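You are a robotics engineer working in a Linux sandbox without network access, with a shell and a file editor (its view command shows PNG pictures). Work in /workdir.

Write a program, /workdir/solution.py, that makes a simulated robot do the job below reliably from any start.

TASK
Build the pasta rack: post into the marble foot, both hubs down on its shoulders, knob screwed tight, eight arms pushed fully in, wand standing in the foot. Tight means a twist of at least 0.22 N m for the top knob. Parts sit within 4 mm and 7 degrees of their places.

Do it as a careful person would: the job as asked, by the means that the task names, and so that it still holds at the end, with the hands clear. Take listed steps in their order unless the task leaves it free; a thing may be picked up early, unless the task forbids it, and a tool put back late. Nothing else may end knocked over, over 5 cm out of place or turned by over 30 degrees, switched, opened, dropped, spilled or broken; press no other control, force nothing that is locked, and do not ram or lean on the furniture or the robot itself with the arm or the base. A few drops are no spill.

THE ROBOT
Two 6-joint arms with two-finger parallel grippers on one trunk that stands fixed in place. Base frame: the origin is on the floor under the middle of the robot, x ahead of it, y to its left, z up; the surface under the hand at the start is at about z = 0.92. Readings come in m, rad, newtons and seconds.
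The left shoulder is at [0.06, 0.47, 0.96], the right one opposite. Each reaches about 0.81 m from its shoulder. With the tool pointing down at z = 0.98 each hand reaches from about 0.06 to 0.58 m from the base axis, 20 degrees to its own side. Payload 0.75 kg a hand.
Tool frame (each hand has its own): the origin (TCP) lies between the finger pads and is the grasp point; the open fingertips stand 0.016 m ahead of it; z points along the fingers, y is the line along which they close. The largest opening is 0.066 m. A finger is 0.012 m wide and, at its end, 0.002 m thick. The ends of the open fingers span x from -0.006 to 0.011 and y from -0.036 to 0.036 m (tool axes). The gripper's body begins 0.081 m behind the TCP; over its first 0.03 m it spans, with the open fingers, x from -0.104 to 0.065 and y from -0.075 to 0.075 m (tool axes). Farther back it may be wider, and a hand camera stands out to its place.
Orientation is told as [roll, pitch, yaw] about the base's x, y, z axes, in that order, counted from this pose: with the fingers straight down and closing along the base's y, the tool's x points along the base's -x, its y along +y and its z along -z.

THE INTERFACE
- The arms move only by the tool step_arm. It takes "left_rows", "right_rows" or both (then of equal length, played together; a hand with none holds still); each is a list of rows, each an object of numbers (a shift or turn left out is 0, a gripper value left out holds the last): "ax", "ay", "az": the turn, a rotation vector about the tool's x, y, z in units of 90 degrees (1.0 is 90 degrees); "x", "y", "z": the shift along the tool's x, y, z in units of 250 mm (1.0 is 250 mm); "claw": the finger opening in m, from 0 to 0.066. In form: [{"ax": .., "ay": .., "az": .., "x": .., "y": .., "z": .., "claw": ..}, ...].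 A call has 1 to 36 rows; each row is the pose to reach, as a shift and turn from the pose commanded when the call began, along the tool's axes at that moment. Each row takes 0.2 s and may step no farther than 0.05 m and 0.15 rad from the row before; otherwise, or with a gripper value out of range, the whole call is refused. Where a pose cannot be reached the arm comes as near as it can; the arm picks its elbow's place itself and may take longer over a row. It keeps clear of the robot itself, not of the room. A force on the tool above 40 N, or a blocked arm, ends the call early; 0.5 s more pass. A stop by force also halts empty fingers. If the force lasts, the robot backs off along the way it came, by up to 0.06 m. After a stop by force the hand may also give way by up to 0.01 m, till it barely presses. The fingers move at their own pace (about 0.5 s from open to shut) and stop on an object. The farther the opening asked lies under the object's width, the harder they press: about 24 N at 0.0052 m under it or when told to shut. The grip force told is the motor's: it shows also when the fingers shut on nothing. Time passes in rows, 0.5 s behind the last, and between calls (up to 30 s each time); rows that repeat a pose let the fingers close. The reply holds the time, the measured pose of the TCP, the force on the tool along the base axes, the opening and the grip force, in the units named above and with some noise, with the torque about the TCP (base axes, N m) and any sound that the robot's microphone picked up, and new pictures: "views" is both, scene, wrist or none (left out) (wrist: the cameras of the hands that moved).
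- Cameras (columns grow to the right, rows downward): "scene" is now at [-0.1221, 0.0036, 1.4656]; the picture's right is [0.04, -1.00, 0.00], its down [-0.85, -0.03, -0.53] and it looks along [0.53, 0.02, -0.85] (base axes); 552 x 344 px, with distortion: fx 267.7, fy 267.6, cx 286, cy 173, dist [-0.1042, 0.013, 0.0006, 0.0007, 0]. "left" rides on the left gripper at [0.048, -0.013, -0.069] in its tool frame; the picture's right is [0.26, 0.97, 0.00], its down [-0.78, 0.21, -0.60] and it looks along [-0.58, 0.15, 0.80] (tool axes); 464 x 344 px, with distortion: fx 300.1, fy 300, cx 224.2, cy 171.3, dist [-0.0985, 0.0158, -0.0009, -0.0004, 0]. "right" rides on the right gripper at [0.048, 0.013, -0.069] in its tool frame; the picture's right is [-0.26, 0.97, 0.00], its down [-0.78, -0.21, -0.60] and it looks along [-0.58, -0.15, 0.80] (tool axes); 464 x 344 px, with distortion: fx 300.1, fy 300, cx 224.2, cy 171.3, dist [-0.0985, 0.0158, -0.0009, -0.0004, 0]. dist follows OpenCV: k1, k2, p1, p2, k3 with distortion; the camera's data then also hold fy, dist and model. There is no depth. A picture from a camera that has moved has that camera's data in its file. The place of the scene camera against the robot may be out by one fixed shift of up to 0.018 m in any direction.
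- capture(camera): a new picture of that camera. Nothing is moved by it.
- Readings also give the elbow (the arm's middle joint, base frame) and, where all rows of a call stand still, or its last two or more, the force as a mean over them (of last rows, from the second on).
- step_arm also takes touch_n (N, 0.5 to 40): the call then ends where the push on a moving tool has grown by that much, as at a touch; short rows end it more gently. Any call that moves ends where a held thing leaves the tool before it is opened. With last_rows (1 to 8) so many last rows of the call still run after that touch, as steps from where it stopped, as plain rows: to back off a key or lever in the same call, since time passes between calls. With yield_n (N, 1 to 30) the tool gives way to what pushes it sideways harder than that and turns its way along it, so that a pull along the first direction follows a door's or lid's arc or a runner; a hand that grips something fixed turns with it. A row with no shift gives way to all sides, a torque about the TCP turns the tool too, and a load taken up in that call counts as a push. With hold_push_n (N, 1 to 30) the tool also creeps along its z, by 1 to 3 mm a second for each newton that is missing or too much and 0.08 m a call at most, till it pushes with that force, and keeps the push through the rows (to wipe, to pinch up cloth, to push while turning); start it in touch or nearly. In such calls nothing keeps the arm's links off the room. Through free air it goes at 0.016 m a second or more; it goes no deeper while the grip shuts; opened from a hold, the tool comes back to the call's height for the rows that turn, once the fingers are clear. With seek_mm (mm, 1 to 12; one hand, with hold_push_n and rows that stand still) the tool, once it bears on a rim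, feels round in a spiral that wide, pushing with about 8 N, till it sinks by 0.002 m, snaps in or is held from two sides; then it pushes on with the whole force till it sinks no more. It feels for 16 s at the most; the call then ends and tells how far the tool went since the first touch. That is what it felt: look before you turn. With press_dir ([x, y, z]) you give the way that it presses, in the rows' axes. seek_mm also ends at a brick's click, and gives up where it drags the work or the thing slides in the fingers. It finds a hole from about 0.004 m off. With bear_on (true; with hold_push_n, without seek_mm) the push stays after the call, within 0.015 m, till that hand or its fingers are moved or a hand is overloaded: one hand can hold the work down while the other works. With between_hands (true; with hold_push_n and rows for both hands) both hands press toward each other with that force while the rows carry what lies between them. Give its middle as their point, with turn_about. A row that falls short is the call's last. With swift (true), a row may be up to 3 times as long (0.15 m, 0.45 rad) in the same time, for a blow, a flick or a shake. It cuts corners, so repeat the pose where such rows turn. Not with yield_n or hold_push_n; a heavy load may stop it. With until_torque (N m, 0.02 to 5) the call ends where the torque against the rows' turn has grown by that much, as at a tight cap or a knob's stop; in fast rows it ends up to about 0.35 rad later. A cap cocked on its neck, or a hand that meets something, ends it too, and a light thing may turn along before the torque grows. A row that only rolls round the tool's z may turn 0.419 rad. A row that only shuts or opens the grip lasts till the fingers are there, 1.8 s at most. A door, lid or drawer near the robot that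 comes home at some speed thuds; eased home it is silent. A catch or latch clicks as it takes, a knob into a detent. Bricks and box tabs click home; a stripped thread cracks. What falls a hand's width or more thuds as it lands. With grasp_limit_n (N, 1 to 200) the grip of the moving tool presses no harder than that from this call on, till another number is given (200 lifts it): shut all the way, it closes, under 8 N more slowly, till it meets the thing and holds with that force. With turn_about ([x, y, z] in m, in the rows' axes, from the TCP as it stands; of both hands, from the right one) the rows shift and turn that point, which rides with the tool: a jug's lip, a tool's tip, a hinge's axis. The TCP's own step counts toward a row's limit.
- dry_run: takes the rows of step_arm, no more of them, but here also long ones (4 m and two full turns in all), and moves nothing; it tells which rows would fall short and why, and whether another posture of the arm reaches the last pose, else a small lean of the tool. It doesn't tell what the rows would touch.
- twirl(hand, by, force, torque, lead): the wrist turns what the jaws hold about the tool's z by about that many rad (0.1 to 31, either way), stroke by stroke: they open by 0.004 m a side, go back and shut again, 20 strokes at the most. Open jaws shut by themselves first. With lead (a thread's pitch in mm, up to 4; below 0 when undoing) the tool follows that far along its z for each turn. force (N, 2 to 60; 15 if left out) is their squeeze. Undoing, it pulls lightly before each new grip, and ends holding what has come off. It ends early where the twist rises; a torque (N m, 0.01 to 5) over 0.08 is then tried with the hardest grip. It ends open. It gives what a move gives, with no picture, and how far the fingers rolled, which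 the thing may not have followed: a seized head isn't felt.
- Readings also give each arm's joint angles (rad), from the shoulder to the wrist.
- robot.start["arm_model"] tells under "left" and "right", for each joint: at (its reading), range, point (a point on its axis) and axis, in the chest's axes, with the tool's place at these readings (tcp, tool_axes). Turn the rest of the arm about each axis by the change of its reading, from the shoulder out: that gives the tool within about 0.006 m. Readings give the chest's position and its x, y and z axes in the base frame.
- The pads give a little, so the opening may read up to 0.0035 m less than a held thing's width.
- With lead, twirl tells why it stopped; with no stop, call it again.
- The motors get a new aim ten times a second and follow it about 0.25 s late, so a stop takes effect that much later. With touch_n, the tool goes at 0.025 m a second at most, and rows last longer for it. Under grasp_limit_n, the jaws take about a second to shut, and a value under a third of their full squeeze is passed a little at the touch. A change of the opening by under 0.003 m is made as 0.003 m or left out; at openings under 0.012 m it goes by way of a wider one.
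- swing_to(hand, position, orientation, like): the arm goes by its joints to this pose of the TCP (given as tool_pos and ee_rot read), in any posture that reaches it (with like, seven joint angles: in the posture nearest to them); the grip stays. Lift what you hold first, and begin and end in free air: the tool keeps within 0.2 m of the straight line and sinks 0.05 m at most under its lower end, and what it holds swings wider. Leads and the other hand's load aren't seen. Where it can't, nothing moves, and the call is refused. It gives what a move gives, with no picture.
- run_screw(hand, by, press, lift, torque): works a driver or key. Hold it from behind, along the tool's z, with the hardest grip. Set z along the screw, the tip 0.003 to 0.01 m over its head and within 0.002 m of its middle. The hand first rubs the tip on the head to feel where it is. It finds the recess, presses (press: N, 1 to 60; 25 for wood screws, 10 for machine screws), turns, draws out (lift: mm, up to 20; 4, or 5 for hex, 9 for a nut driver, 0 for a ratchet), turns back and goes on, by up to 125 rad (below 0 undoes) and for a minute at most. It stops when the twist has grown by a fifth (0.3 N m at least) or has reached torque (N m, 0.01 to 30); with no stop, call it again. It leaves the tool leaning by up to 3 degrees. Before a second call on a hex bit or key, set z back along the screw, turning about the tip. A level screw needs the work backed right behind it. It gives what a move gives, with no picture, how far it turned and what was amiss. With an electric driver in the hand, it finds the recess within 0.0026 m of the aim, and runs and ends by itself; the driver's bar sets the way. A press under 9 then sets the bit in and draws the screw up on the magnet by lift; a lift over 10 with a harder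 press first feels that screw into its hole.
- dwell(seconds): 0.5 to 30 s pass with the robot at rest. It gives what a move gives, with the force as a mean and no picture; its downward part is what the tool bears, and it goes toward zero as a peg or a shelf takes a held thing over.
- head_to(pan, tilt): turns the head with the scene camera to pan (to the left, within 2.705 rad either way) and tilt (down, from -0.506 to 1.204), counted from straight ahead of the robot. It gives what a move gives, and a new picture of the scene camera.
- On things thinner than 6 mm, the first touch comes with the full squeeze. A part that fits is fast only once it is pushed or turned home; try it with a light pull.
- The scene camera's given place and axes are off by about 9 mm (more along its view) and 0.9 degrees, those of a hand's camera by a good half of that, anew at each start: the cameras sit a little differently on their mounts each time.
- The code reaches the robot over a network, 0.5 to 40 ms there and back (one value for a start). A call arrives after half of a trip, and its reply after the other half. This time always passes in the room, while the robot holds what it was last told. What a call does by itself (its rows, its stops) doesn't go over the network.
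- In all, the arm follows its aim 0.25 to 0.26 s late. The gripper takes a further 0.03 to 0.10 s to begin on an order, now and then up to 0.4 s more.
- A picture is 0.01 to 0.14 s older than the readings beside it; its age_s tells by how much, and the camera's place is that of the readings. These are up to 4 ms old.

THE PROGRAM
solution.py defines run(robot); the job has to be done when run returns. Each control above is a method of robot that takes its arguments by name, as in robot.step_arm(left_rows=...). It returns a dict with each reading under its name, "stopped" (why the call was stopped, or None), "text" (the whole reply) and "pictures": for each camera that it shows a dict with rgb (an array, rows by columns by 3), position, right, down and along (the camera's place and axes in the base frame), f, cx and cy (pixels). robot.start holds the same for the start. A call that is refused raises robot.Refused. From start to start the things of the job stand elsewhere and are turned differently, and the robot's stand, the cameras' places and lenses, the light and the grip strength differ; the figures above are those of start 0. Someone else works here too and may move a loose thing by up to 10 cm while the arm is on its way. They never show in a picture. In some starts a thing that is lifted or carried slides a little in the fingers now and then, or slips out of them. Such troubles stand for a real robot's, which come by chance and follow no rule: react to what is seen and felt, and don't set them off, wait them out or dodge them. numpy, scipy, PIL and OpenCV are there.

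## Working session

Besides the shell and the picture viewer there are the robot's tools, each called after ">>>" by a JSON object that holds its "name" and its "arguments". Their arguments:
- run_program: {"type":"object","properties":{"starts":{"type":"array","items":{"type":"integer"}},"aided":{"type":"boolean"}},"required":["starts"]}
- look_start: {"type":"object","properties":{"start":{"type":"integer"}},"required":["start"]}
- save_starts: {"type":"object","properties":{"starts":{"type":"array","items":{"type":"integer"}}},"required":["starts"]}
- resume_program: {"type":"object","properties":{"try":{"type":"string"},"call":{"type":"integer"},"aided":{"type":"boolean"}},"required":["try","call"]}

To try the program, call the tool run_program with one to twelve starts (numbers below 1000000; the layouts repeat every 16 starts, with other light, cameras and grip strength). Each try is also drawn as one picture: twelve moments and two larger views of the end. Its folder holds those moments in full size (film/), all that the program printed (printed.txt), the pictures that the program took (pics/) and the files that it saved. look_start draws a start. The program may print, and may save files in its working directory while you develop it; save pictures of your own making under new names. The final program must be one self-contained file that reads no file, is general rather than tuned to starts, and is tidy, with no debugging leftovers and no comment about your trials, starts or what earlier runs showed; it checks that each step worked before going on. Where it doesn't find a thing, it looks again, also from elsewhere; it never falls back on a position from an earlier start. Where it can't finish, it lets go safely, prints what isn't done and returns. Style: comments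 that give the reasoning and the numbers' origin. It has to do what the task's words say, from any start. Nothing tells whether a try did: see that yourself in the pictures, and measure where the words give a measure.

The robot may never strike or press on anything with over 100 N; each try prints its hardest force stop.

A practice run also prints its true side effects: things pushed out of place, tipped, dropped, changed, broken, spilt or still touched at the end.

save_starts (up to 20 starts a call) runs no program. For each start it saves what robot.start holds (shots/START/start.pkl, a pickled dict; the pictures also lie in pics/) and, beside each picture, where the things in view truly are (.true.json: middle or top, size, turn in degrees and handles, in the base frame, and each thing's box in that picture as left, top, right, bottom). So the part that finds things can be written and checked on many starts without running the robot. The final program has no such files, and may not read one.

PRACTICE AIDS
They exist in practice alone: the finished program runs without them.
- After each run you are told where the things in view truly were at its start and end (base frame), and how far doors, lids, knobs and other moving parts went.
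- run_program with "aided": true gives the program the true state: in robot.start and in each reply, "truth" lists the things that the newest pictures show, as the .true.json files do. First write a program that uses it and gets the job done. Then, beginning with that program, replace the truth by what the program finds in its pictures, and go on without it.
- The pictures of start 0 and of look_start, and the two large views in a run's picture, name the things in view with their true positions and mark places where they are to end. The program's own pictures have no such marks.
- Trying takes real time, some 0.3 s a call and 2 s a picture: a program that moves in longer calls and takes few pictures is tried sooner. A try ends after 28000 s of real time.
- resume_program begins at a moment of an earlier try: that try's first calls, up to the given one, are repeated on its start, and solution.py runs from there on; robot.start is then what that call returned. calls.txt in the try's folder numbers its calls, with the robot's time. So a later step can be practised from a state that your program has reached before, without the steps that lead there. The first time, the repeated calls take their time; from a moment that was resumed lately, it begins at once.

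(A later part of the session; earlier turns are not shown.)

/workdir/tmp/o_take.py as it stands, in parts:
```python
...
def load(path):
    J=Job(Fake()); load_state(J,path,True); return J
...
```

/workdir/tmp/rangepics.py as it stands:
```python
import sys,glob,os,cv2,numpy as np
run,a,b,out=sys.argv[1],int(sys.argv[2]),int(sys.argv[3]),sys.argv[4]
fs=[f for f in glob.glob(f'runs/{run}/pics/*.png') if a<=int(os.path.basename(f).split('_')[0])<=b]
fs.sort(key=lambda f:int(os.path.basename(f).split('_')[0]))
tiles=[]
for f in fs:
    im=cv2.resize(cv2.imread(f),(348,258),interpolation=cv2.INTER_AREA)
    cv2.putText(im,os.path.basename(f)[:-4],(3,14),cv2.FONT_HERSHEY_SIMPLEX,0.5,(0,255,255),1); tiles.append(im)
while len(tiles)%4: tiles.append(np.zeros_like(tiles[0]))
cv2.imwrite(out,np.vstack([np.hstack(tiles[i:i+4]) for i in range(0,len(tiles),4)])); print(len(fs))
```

View /workdir/tmp/r121.png

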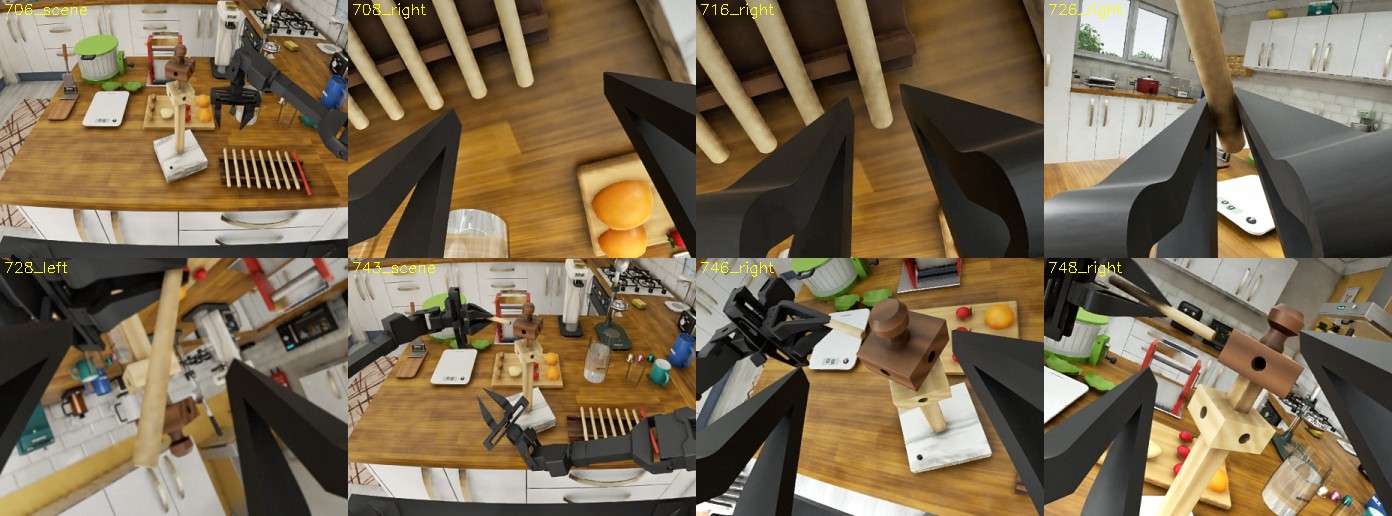

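```bash
cd /workdir && python3 tmp/rangepics.py 041_start121 747 812 tmp/r121.png; sed -n 736,800p runs/041_start121/calls.txt | awk '{printf "%s:%s:%s ", $1,$2,substr($4,1,1)}'; ls runs/041_start121/pics | grep png | sort -n | awk -F_ '$1>=743 && $1<=860' | tr '\n' ' '
```

```text
9
736:1272.0:s 737:1275.5:s 738:1275.5:c 739:1279.8:s 740:1279.8:c 741:1283.5:s 742:1283.5:c 743:1286.6:s 744:1286.6:c 745:1288.1:s 746:1289.0:s 747:1289.9:s 748:1290.8:s 749:1291.7:s 750:1292.6:s 751:1293.6:s 752:1294.5:s 753:1295.4:s 754:1296.3:s 755:1296.3:c 756:1297.6:s 757:1298.7:s 758:1299.6:s 759:1300.6:s 760:1301.7:s 761:1301.7:c 762:1302.6:s 763:1303.9:s 764:1305.8:s 765:1306.7:s 766:1310.6:s 767:1310.6:c 768:1315.2:s 769:1315.2:c 770:1320.0:s 771:1320.0:c 772:1323.2:s 773:1323.2:c 774:1326.9:s 775:1326.9:c 776:1334.2:s 777:1334.2:c 778:1339.3:s 779:1339.3:c 780:1342.6:s 781:1342.6:c 782:1345.3:s 783:1345.3:c 784:1349.5:s 785:1349.5:c 786:1357.1:s 787:1357.1:c 788:1363.2:s 789:1363.2:c 790:1369.1:s 791:1369.1:c 792:1372.7:s 793:1372.8:c 794:1375.7:s 795:1375.7:c 796:1377.9:s 797:1379.0:s 798:1383.5:s 799:1391.3:s 800:1393.2:s 743_scene.png 746_right.png 748_right.png 754_right.png 770_right.png 788_right.png 790_right.png 792_right.png 794_right.png 806_right.png 812_right.png 818_left.png 820_left.png 822_left.png 824_left.png 826_left.png 828_left.png 830_left.png 832_left.png 834_left.png 836_left.png 839_right.png 841_right.png 843_right.png 845_right.png 847_right.png 853_scene.png 855_left.png 858_left.png 860_left.png 
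```

View /workdir/tmp/r121.png

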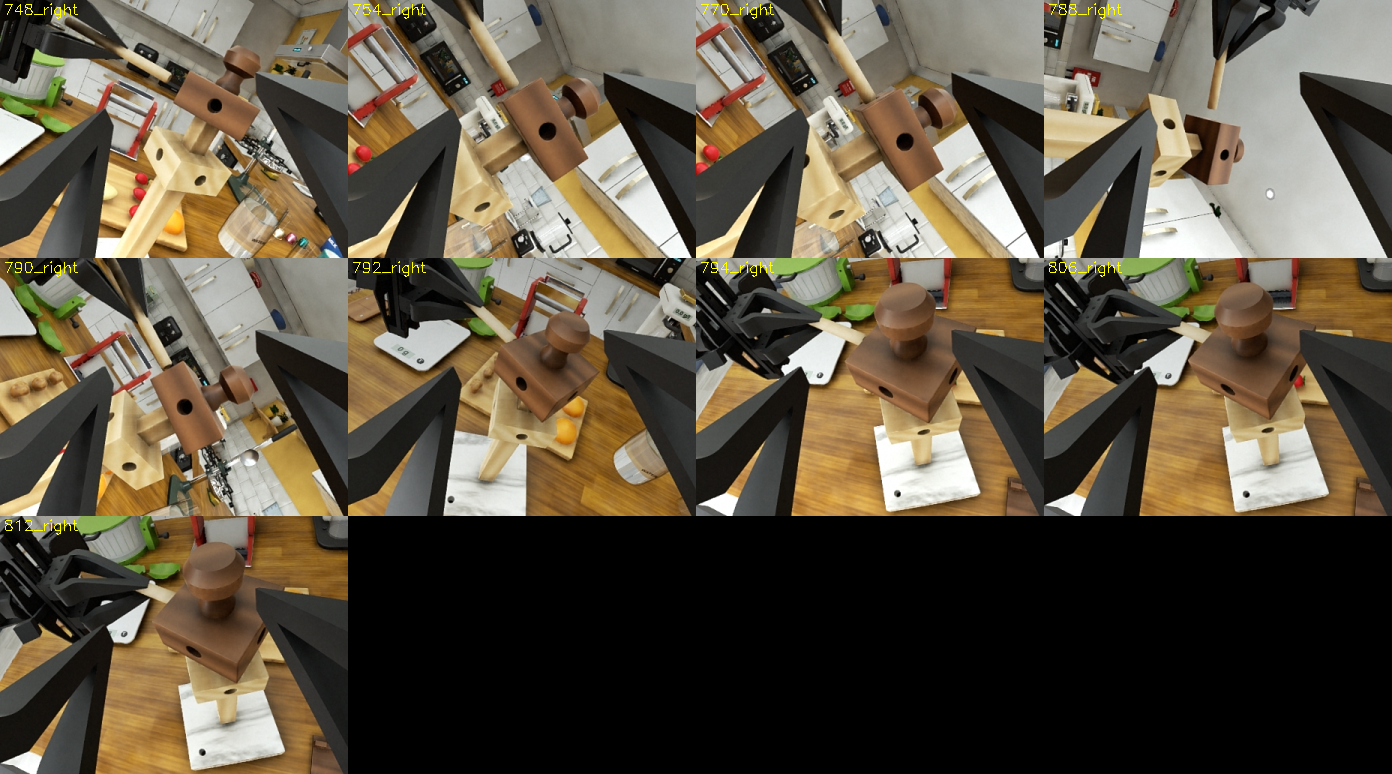

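```bash
cd /workdir && python3 - <<'E'
import cv2,numpy as np,json
P='runs/041_start121/pics/'
def t(n,box,k):
    im=cv2.imread(P+n+'.png'); x,y,w,h=box
    im=cv2.resize(im[y:y+h,x:x+w],(464,344),interpolation=cv2.INTER_CUBIC)
    cv2.putText(im,n,(3,16),cv2.FONT_HERSHEY_SIMPLEX,0.6,(0,255,255),1); return im
T=[t('754_right',(140,30,232,172),2),t('770_right',(140,30,232,172),2),t('788_right',(180,70,232,172),2),
   t('790_right',(130,50,232,172),2),t('792_right',(100,30,232,172),2),t('794_right',(120,30,232,172),2),
   t('806_right',(120,30,232,172),2),t('812_right',(120,30,232,172),2),t('818_left',(0,0,464,344),1)]
cv2.imwrite('tmp/z121.png',np.vstack([np.hstack(T[i:i+3]) for i in (0,3,6)]))
for n in('754_right','770_right','788_right','790_right','792_right','794_right','806_right','812_right'):
    j=json.load(open(P+n+'.json')); print(n,j['position'],j['along'])
E
sed -n '/def watch(/,/^    def [a-z_]*(.*$/p' src/i_hands.py | head -80
```

```text
754_right [0.277, 0.0885, 1.2042] [0.8375, -0.5433, 0.0578]
770_right [0.2777, 0.0893, 1.2024] [0.8361, -0.545, 0.0613]
788_right [0.2551, 0.1, 1.069] [0.6645, -0.3637, 0.6528]
790_right [0.2319, 0.0405, 1.2576] [0.9665, -0.1793, -0.184]
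792_right [0.2627, -0.0189, 1.3528] [0.6858, 0.078, -0.7237]
794_right [0.3156, -0.0439, 1.3523] [0.4566, 0.3456, -0.8198]
806_right [0.3163, -0.044, 1.353] [0.4567, 0.3476, -0.8189]
812_right [0.3166, -0.0438, 1.3528] [0.4565, 0.3473, -0.8191]
    def watch(self, arm, thing, other, point, enough, anew=False):
        """Look with a free hand from the most telling sides, till the thing's place against the
        other is known well enough at this point, or can't be known better. Gives those that were seen.
        Anew: not from where the hand has just looked."""
        things, seen, latest = [thing, other], set(), []
        for count in range(5):
            rows = self.eyes.doubt_between(thing, other, point)
            if latest == things and self.eyes.doubt(rows) < enough:
                break
            if arm.claw < WIDE_OPEN and self.space(arm, WIDE_OPEN).gaps(arm.q)[0] > 3 * MM:
                self.motion.fingers(arm, WIDE_OPEN, 1)
            for distances in ((0.14, 0.26), (0.2, 0.42)):
                postures = self.viewpoints(arm, point, distances)
                postures = postures[abs(postures - arm.q) @ SWEEP > 0.12 * (anew or count > 0)]
                if len(postures) > 10:
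                    break
            camera = self.eyes.camera(arm)
            left = np.array([self.eyes.doubt_after(camera, arm, q, things, rows) for q in postures])
            if not len(left) or (latest == things and left.min() > 0.88 * self.eyes.doubt(rows)):
                break
            costs = np.log(np.maximum(left, 0.7 * enough)) + 0.25 * abs(postures - arm.q) @ SWEEP
            self.go_to_look(arm, postures[costs.argmin()])
            latest = self.eyes.look(arm, things, 9 if count and latest != things else 3)
            seen.update(latest)
        return seen

    def face(self, eye, point, sights):
```

View /workdir/tmp/z121.png

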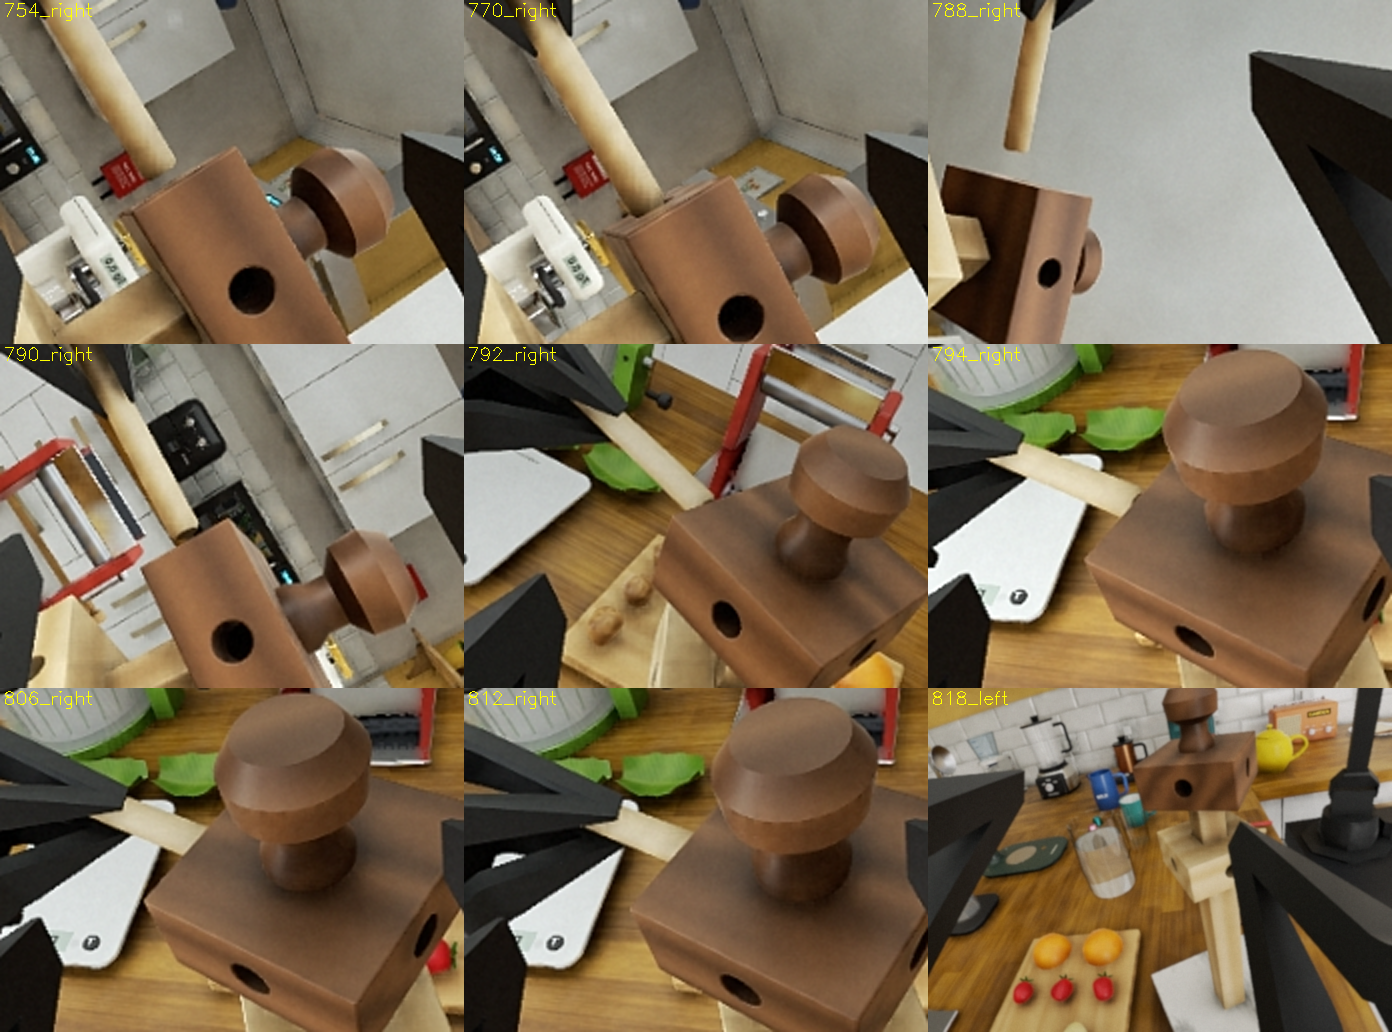

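```bash
cd /workdir && cat src/f_vision.py
```

```text
# ---------------------------------------------------------------------------------------------
# Seeing. A part is measured by fitting the edges of its shape to the edges in a picture.
# ---------------------------------------------------------------------------------------------

class Camera:
    """A lens at a pose, with what stands in its view; a View has a picture as well."""

    def __init__(self, picture, T, solids, fingers=()):
        self.focal, self.centre = np.array([picture['f'], picture['fy']]), np.array([picture['cx'], picture['cy']])
        self.dist, self.size = np.array(picture['dist'], float), np.array(picture['rgb'].shape[1::-1])
        self.pose, self.solids = T, solids
        self.free = np.ones(self.size[::-1], np.uint8)
        for hull in fingers:
            X = np.vstack([np.linspace(a, b, 7) for a in hull for b in hull])
            X = X[abs(X[:, :2]).max(1) < 1.5 * X[:, 2]]
            if len(X):
                cv2.fillConvexPoly(self.free, cv2.convexHull(self.project(X).astype(np.int32)), 0)
        self.free = cv2.erode(self.free, np.ones((5, 5), np.uint8))

    def project(self, X):
        a, b = np.moveaxis(np.clip(X[..., :2] / np.maximum(X[..., 2:], 1e-3), -1.6, 1.6), -1, 0)
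        k1, k2, p1, p2 = self.dist[:4]
        r2 = a * a + b * b
        bulge = 1 + k1 * r2 + k2 * r2 * r2
        return self.centre + self.focal * np.stack([a * bulge + 2 * p1 * a * b + p2 * (r2 + 2 * a * a),
                                                    b * bulge + p1 * (r2 + 2 * b * b) + 2 * p2 * a * b], -1)

    def rays(self, uv):
        K = np.array([[self.focal[0], 0, self.centre[0]], [0, self.focal[1], self.centre[1]], [0, 0, 1]])
        flat = cv2.undistortPointsIter(np.array(uv, float).reshape(-1, 1, 2), K, self.dist, None, None, (3, 20, 1e-8))
        return np.c_[flat[:, 0], np.ones(len(flat))]

    def shows(self, uv, masked=True):
        inside = ((uv > 3) & (uv < self.size - 4)).all(-1)
        column, row = np.moveaxis(np.where(inside[..., None], uv + 0.5, 0).astype(int), -1, 0)
        return inside & (self.free[row, column] > 0) if masked else inside

    @staticmethod
    def hidden(X, boxes, halves, rounds):
        """Whether the sight lines to these points pass through a box or drum (all in camera axes)."""
        back = inverse(boxes)
        eye, line = back[:, None, :3, 3], X @ np.swapaxes(back[:, :3, :3], 1, 2)
        line, halves = np.where(abs(line) < 1e-9, 1e-9, line), halves[:, None] - 0.3 * MM
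        enter, leave = (-np.sign(line) * halves - eye) / line, (np.sign(line) * halves - eye) / line
        a, b = (line[..., :2] ** 2).sum(-1), (line[..., :2] * eye[..., :2]).sum(-1)
        root = np.sqrt(np.maximum(b * b - a * ((eye[..., :2] ** 2).sum(-1) - halves[..., 0] ** 2), 0))
        enter = np.maximum(enter.max(-1), np.where(rounds[:, None], (-b - root) / a, -np.inf))
        leave = np.minimum(leave.min(-1), np.where(rounds[:, None], (-b + root) / a, np.inf))
        return ((enter < leave) & (enter < 1) & (enter > 0)).any(0)

    def screens(self, thing):
        """The boxes of all that may hide this thing, in camera axes."""
        others = [(shape, inverse(self.pose) @ T) for owner, shape, T in self.solids
                  if owner is not thing and not (thing.askew and shape.corners(T)[..., 2].max() < TABLE + 0.04)]
        return (np.concatenate([T @ shape.boxes for shape, T in others]),
                np.concatenate([shape.halves for shape, _ in others]),
                np.concatenate([shape.rounds for shape, _ in others]))

    def marks(self, shape, T, screens, masked=True):
        """The visible edge points of a shape at T (camera axes): the points, their pixels, their
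        normals there and how far (px) a twist of the shape moves them along these."""
        points, tangents = shape.outline(inverse(T)[:3, 3])
        X = carry(T, points)
        uv = self.project(X)
        keep = (X[:, 2] > 0.02) & self.shows(uv, masked)
        if masked:
            keep[keep] = ~self.hidden(X[keep], *screens)
            if shape.profile is None:
                keep[keep] = ~self.hidden(X[keep], T @ shape.boxes, shape.halves, shape.rounds)
        points, tangents, X, uv = points[keep], tangents[keep], X[keep], uv[keep]
        slopes = (self.project(X[:, None] + 1e-5 * T[:3, :3].T) - uv[:, None]) / 1e-5
        run = (tangents[..., None] * slopes).sum(1)
        normals = unit(run[:, ::-1] * [1, -1])
        if shape.profile is not None:       # there they point outwards
            normals *= np.sign(((uv - self.project(carry(T, shape.core(points)))) * normals).sum(1, keepdims=True))
        # Two edges within 3 px of each other blur into one, and one seen end-on has no direction.
        step = uv - uv[:, None]
        off, along = abs((step * normals[:, None]).sum(2)), abs((step * unit(run)[:, None]).sum(2))
        crowded = (off > 0.5 + 0.3 * along) & (off < 3) & (along < 6) & (abs(normals @ normals.T) > 0.97)
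        keep = ~crowded.any(1) & (norm(run) * X[:, 2] > 0.3 * self.focal[0])
        push = (slopes * normals[:, None]).sum(2)
        return points[keep], uv[keep], normals[keep], np.c_[push, np.cross(points, push)][keep]

    def jitter(self, shape, T):
        """What one picture can't tell of a pose, as blur and bevels shift all edges by some 0.25 px."""
        middle = shape.points.mean(0)
        X = carry(T, middle)
        sight, pixel = unit(X) @ T[:3, :3], 0.25 * norm(X) / self.focal[0]
        cov = np.diag([(0.1 * MM) ** 2 + (0.5 * pixel) ** 2] * 3 + [(0.1 * DEG) ** 2] * 3)
        cov[:3, :3] += np.outer(sight, sight) * (pixel * norm(X) / shape.girth) ** 2
        return adjoint(pose(middle)) @ cov @ adjoint(pose(middle)).T


class View(Camera):
    EDGE = 0.4          # px by which a single edge point may be off
    SWELL = 0.4         # px by which glare or shade may widen or narrow the whole outline of a round thing
    MARGIN = 120        # px round the edge maps, so that a search may run over the picture's rim

    def __init__(self, picture, T, solids, fingers=()):
        super().__init__(picture, T, solids, fingers)
        self.raw = picture['rgb']
        self.image = cv2.GaussianBlur(self.raw.astype(np.float32), (0, 0), 0.6)
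        self.maps = None

    def edges(self, uv, normals, reach):
        """The offset (px) along each normal to the likeliest edge, that edge's strength, and how
        clearly (0 to 1) it runs the way it should, which grain and clutter seldom do."""
        offsets = np.arange(-reach - 1, reach + 1.01, 0.5)
        grid = uv[:, None] + offsets[:, None] * normals[:, None]
        strips = [cv2.remap(self.image, (grid + k * (normals[:, ::-1] * [1, -1])[:, None]).astype(np.float32), None,
                            cv2.INTER_CUBIC, borderMode=cv2.BORDER_REPLICATE) for k in (-1, 0, 1)]
        colours, offsets = np.maximum(sum(strips) / 3, 0), offsets[2:-2]
        strength, astray = norm(colours[:, 3:-1] - colours[:, 1:-3]), norm(strips[2] - strips[0])[:, 2:-2]
        # A lens blurs light, not grey values: with the gamma left in, edges lie 0.2 px to their dark side.
        steep = norm(colours[:, 2:] ** 1.4 - colours[:, :-2] ** 1.4)
        before, at, after = steep[:, :-2], steep[:, 1:-1], steep[:, 2:]
        strength = strength * ((at >= before) & (at > after))
        best = np.arange(len(uv)), (np.sqrt(strength) * np.exp(-0.5 * (offsets / (0.8 * reach)) ** 2)).argmax(1)
        bend = np.minimum(before[best] - 2 * at[best] + after[best], -1e-9)
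        return (offsets[best[1]] + 0.5 * np.clip(0.5 * (before[best] - after[best]) / bend, -1, 1), strength[best],
                strength[best] ** 2 / (strength[best] ** 2 + astray[best] ** 2 + 3 ** 2))

    def edge_maps(self):
        """How clear an edge of each of 8 directions is at each pixel, above its surroundings."""
        if self.maps is None:
            smooth = cv2.GaussianBlur(self.image, (0, 0), 1.1)
            right, down = cv2.Sobel(smooth, -1, 1, 0) / 8, cv2.Sobel(smooth, -1, 0, 1) / 8
            maps = []
            for a in np.arange(8) * np.pi / 8:
                c, s = np.float32(np.cos(a)), np.float32(np.sin(a))
                steep = np.maximum(norm(right * c + down * s) - norm(down * c - right * s), 0)
                steep /= steep + 4
                maps.append(np.pad((steep - cv2.blur(steep, (15, 15))) * self.free, self.MARGIN))
            self.maps = np.array(maps)
        return self.maps

    def best_shift(self, maps, layers, uv, reach):
        """The shift, within reach px, at which these pixels score highest in their layers."""
        corner = np.clip(np.round(uv).astype(int) + self.MARGIN - reach, 0, self.size + 2 * (self.MARGIN - reach) - 1)
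        windows = np.lib.stride_tricks.sliding_window_view(maps, (2 * reach + 1,) * 2, (1, 2))
        scores = windows[layers, corner[:, 1], corner[:, 0]].sum(0)
        row, column = np.unravel_index(scores.argmax(), scores.shape)
        return scores[row, column], np.array([column, row]) - reach

    def search(self, shape, T, cov, marks, random):
        """Twists of T, drawn from its doubt, at which the shape's edges fall on the picture's."""
        points, uv, normals, moves = (m[::len(m) // 130 + 1] for m in marks)
        doubt = np.sqrt(((moves @ cov) * moves).sum(1)).max()
        if doubt < 1.2:
            return [np.zeros(6)]
        slopes = (self.project(np.array([carry(twisted(T, 1e-4 * e), points) for e in np.eye(6)])) - uv) / 1e-4
        drift = slopes.mean(1).T
        gain = cov @ drift.T @ np.linalg.inv(drift @ cov @ drift.T + 0.25 * np.eye(2))
        layers = np.round(heading(normals) / (np.pi / 8)).astype(int) % 8
        # Round by round, ever more closely about the best few of the round before.
        best, share = np.zeros((1, 6)), 1.0
        while share * doubt > 1.2 and share > 0.03:
            draws = random.multivariate_normal(np.zeros(6), cov * share ** 2, int(np.clip(25 * doubt * share, 40, 400)), method='eigh')
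            draws[:len(best)] = 0
            twists, found = best[np.arange(len(draws)) % len(best)] + draws, []
            for twist, placed in zip(twists, twisted(T, twists)):
                score, shift = self.best_shift(self.edge_maps(), layers, self.project(carry(placed, points)),
                                               int(min(2 * doubt * share ** 1.5 + 1, 20)))
                twist = twist + gain @ shift
                found.append((score - 0.1 * twist @ np.linalg.solve(cov, twist), twist))
            best = []
            for _, twist in sorted(found, key=lambda f: -f[0])[:60]:
                if len(best) < 12 and all(abs(moves @ (twist - other)).max() > 2.5 for other in best):
                    best.append(twist)
            best, share = np.array(best), share * 0.35
        return [np.zeros(6), *best[:6]]

    def refine(self, shape, T, cov, twist, screens, masked, reaches):
        """Fit by Gauss-Newton, from a twist of T whose doubt is cov."""
        prior, turned, swell = np.linalg.inv(cov), shape.profile is not None, 0.0
        for reach in reaches:
            _, uv, normals, moves = self.marks(shape, twisted(T, twist), screens, masked)
            if len(uv) < 8:
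                return None
            offsets, strength, clarity = self.edges(uv, normals, reach)
            for _ in range(3):
                misses = (offsets - swell) / reach
                weights = (np.maximum(1 - (misses / 0.9) ** 2, 0) ** 2 / (1 + (misses / 0.25) ** 2)
                           * clarity * strength / (strength + 5) / (self.EDGE * reach / 2) ** 2)
                # The swell is fitted along with the twist, and eliminated from the equations.
                shares = turned * weights / (weights.sum() + 1 / self.SWELL ** 2)
                telling = weights[:, None] * (moves - shares @ moves)
                information = telling.T @ moves
                step = np.linalg.solve(information + prior, telling.T @ offsets - prior @ twist)
                twist, offsets = twist + step, offsets - moves @ step
                swell = shares @ offsets
        met, surprise = np.exp(-((offsets - swell) / 1.1) ** 2) * clarity, twist @ prior @ twist
        return Fit(twist, information, (information + prior) @ twist, met.mean(), len(met), surprise,
                   (met - 0.33).sum() - 0.25 * surprise)

    def fit(self, shape, T, cov, screens, random, masked=True):
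        marks = self.marks(shape, T, screens, masked)
        if len(marks[0]) < 10:
            return None
        starts = self.search(shape, T, cov, marks, random)
        reaches = (5, 4, 3, 2, 2) if len(starts) > 1 else (3, 2, 2)
        fits = [self.refine(shape, T, cov, twist, screens, masked, reaches) for twist in starts]
        return max(filter(None, fits), key=lambda fit: fit.merit, default=None)


# Information and pull are what the picture alone says: its cost is twist' information twist / 2 - pull' twist.
Fit = namedtuple('Fit', 'twist information pull quality count surprise merit')


class Eyes:
    # Shares of a shape's edges that are met: about 0.8 by a right fit, 0.2 to 0.4 by clutter alone.
    GOOD, SURE = 0.47, 0.75

    def __init__(self, robot, belief, arms, things, random):
        self.robot, self.belief, self.arms, self.things, self.random = robot, belief, arms, things, random
        self.head = Thing(belief, 'scene', None)
        self.lenses = dict(robot.start['pictures'])

    def place_head(self, picture):
        u, _, v = np.linalg.svd(np.transpose([picture['right'], picture['down'], picture['along']]))
        self.head.put(None, pose(picture['position'], u @ v), spread(12, 0.7))

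    def remember(self):
        """Gives a function that takes back all that is learnt from now on."""
        mean, cov, notes = self.belief.mean.copy(), self.belief.cov.copy(), [dict(vars(thing)) for thing in self.things]

        def take_back():
            self.belief.mean, self.belief.cov = mean.copy(), cov.copy()
            for thing, note in zip(self.things, notes):
                vars(thing).update(note)
        return take_back

    def solids(self, eye):
        solids = [(thing, thing.shape, thing.pose()) for thing in self.things if not thing.missing]
        for arm in self.arms:
            if arm is not eye:
                frames = arm.frames(arm.q)
                solids += [(None, UPPER_ARM, frames[1]), (None, FOREARM, frames[2]), (None, GRIPPER, frames[-1]),
                           (None, arm.fingers.shape, frames[-1])]
        return solids

    def camera(self, eye, picture=None, masked=True):
        """The view of an arm's camera or the head's; without a picture, only its geometry."""
        kind, picture = (View, picture) if picture else (Camera, self.lenses[eye.name])
        hulls = [carry(inverse(eye.lens()), hull) for hull in eye.fingers.shape.hulls] if masked and eye is not self.head else []
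        camera = kind(picture, self.viewpoint(eye)[0], self.solids(eye), hulls)
        camera.eye = eye
        return camera

    def viewpoint(self, eye, q=None):
        """The pose of a camera, and how that follows the belief."""
        if eye is self.head:
            return eye.pose(), eye.jacobian()
        T, J = eye.pose(q) @ eye.lens(), eye.jacobian(q)
        J[:, eye.mount] = adjoint(T)
        return T, J

    def relation(self, eye, thing, share=1.0):
        """A thing's pose in a camera's axes, and how that follows the belief, in the thing's axes."""
        camera, J = self.viewpoint(eye)
        T = thing.pose()
        return inverse(camera) @ T, adjoint(inverse(T)) @ (thing.jacobian() - share * J)

    def match(self, view, thing, knocks=0, guessed=None):
        """Fit a thing that may have had some knocks. Gives the fit (or None), the pose in the
        camera's axes that it started from, and that pose's doubt without knocks. Guessed: a thing whose
        place was read off this same picture. That shares most of the camera's error, and proves nothing."""
        view.pose, view.solids = self.viewpoint(view.eye)[0], self.solids(view.eye)
        T, J = self.relation(view.eye, thing, 0.25 if guessed else 1)
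        cov = J @ self.belief.cov @ J.T + view.jitter(thing.shape, T)
        own = thing is getattr(view.eye, 'fingers', None)
        return view.fit(thing.shape, T, cov + knocks ** 2 * thing.shake(), view.screens(thing), self.random, masked=not own), T, cov

    def measure(self, view, thing, knocks=0, guessed=None):
        """Learn from a thing's fit if that is good; gives whether it is. While the fit leaves doubt,
        the thing is looked for ever farther off, as far as so many knocks would have moved it."""
        fit, T, cov = self.match(view, thing, 0, guessed)
        for k in (3, 9):
            if k <= knocks and not (fit and fit.quality > self.SURE and fit.surprise < 10):
                wider = self.match(view, thing, k)[0]
                if wider and wider.merit > (fit.merit + 1.5 if fit else 3):
                    fit = wider
        # The black fingers have few edges, but clear ones.
        if not fit or fit.quality < (self.SURE if thing.name == 'fingers' else self.GOOD + 2 / fit.count):
            return False
        if guessed:
            guessed.loosen(60)
        elif fit.surprise > 25:
            return False
        else:
            knocked = max((k for k in (0, 1, 2, 4, 9) if k <= knocks + 2), key=lambda k: self.evidence(fit, cov, thing, k))
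            for member in thing.joined():
                member.loosen(knocked)
        self.learn(view, thing, fit, T)
        return True

    @staticmethod
    def evidence(fit, cov, thing, knocks):
        """How likely (as a log) a fit is after so many knocks. Odds of 1 to 12 are set against any knock."""
        cov = cov + knocks ** 2 * thing.shake()
        spread_ = np.eye(6) + fit.information @ cov
        return (fit.pull @ cov @ np.linalg.solve(spread_, fit.pull) - np.linalg.slogdet(spread_)[1]) / 2 - 2.5 * (knocks > 0)

    def learn(self, view, thing, fit, T):
        """The Kalman filter's step for a fit that started from T, gone over anew if the belief moves far."""
        belief, jitter = self.belief, view.jitter(thing.shape, T)
        seen, rest, before = twisted(T, fit.twist), fit.pull - fit.information @ fit.twist, belief.mean.copy()
        for _ in range(1 if norm(fit.twist[3:]) < 0.5 * DEG else 3):
            T, J = self.relation(view.eye, thing)
            cov = J @ belief.cov @ J.T + jitter
            gain = belief.cov @ J.T @ np.linalg.inv(np.eye(6) + fit.information @ cov)
            belief.mean = before + gain @ (rest + fit.information @ (twist_between(T, seen) + J @ (belief.mean - before)))
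        belief.cov -= gain @ fit.information @ J @ belief.cov
        belief.cov = (belief.cov + belief.cov.T) / 2
        view.pose = self.viewpoint(view.eye)[0]

    def capture(self, eye):
        """A new view. A hand's own fingers show in it, and tell how its camera sits."""
        picture = self.robot.capture(camera=eye.name)['pictures'][eye.name]
        if eye is not self.head:
            self.measure(self.camera(eye, picture, masked=False), eye.fingers)
        return self.camera(eye, picture)

    def look(self, eye, wanted=(), knocks=3):
        """Take a picture and measure all that it shows. Gives those of the wanted things that were
        seen; these alone are searched for farther off as well."""
        view = self.capture(eye)
        seen = [thing for thing in wanted if self.measure(view, thing, knocks)
                or (knocks > 3 and thing.parent in self.arms and thing.parent is not eye and find_in_hand(self, view, thing))]
        for thing in self.things:
            if not thing.missing and thing not in wanted and len(thing.shape.points) and self.worth_it(eye, thing):
                self.measure(view, thing)
        return seen

    def worth_it(self, eye, thing):
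        """Far things are too small to learn from, and are better not mistaken for their neighbours."""
        return norm(self.relation(eye, thing)[0][:3, 3]) < (0.25 + 4 * thing.shape.girth)

    def doubt_between(self, thing, other, point):
        """The rows that give, from the belief, the error of a thing against another at a point."""
        J = adjoint(pose(-point)) @ (thing.jacobian() - other.jacobian())
        return np.vstack([J[:3], 0.03 * J[3:]])

    def doubt(self, rows):
        return np.sqrt(np.trace(rows @ self.belief.cov @ rows.T))

    def doubt_after(self, camera, eye, q, things, rows):
        """The doubt in those rows that would be left after a picture from this posture."""
        camera.pose, own = self.viewpoint(eye, q)
        J, information, jitter = [], [], []
        for thing in things:
            T = inverse(camera.pose) @ thing.pose()
            moves = camera.marks(thing.shape, T, camera.screens(thing))[3]
            if len(moves) < 14:
                return 3 * self.doubt(rows)     # it wouldn't even show
            moves = moves - moves.mean(0) * (thing.shape.profile is not None)
            J.append(adjoint(inverse(thing.pose())) @ (thing.jacobian() - own))
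            information.append(moves.T @ moves * 0.5 / View.EDGE ** 2)
            jitter.append(camera.jitter(thing.shape, T))
        J, information, cov = np.vstack(J), block_diag(*information), self.belief.cov.copy()
        cov[eye.slop, eye.slop] += np.diag(eye.SLOP ** 2)
        link, spread_ = rows @ cov @ J.T, J @ cov @ J.T + block_diag(*jitter)
        learnt = link @ np.linalg.solve(np.eye(len(J)) + information @ spread_, information @ link.T)
        return np.sqrt(np.trace(rows @ cov @ rows.T - learnt))
```

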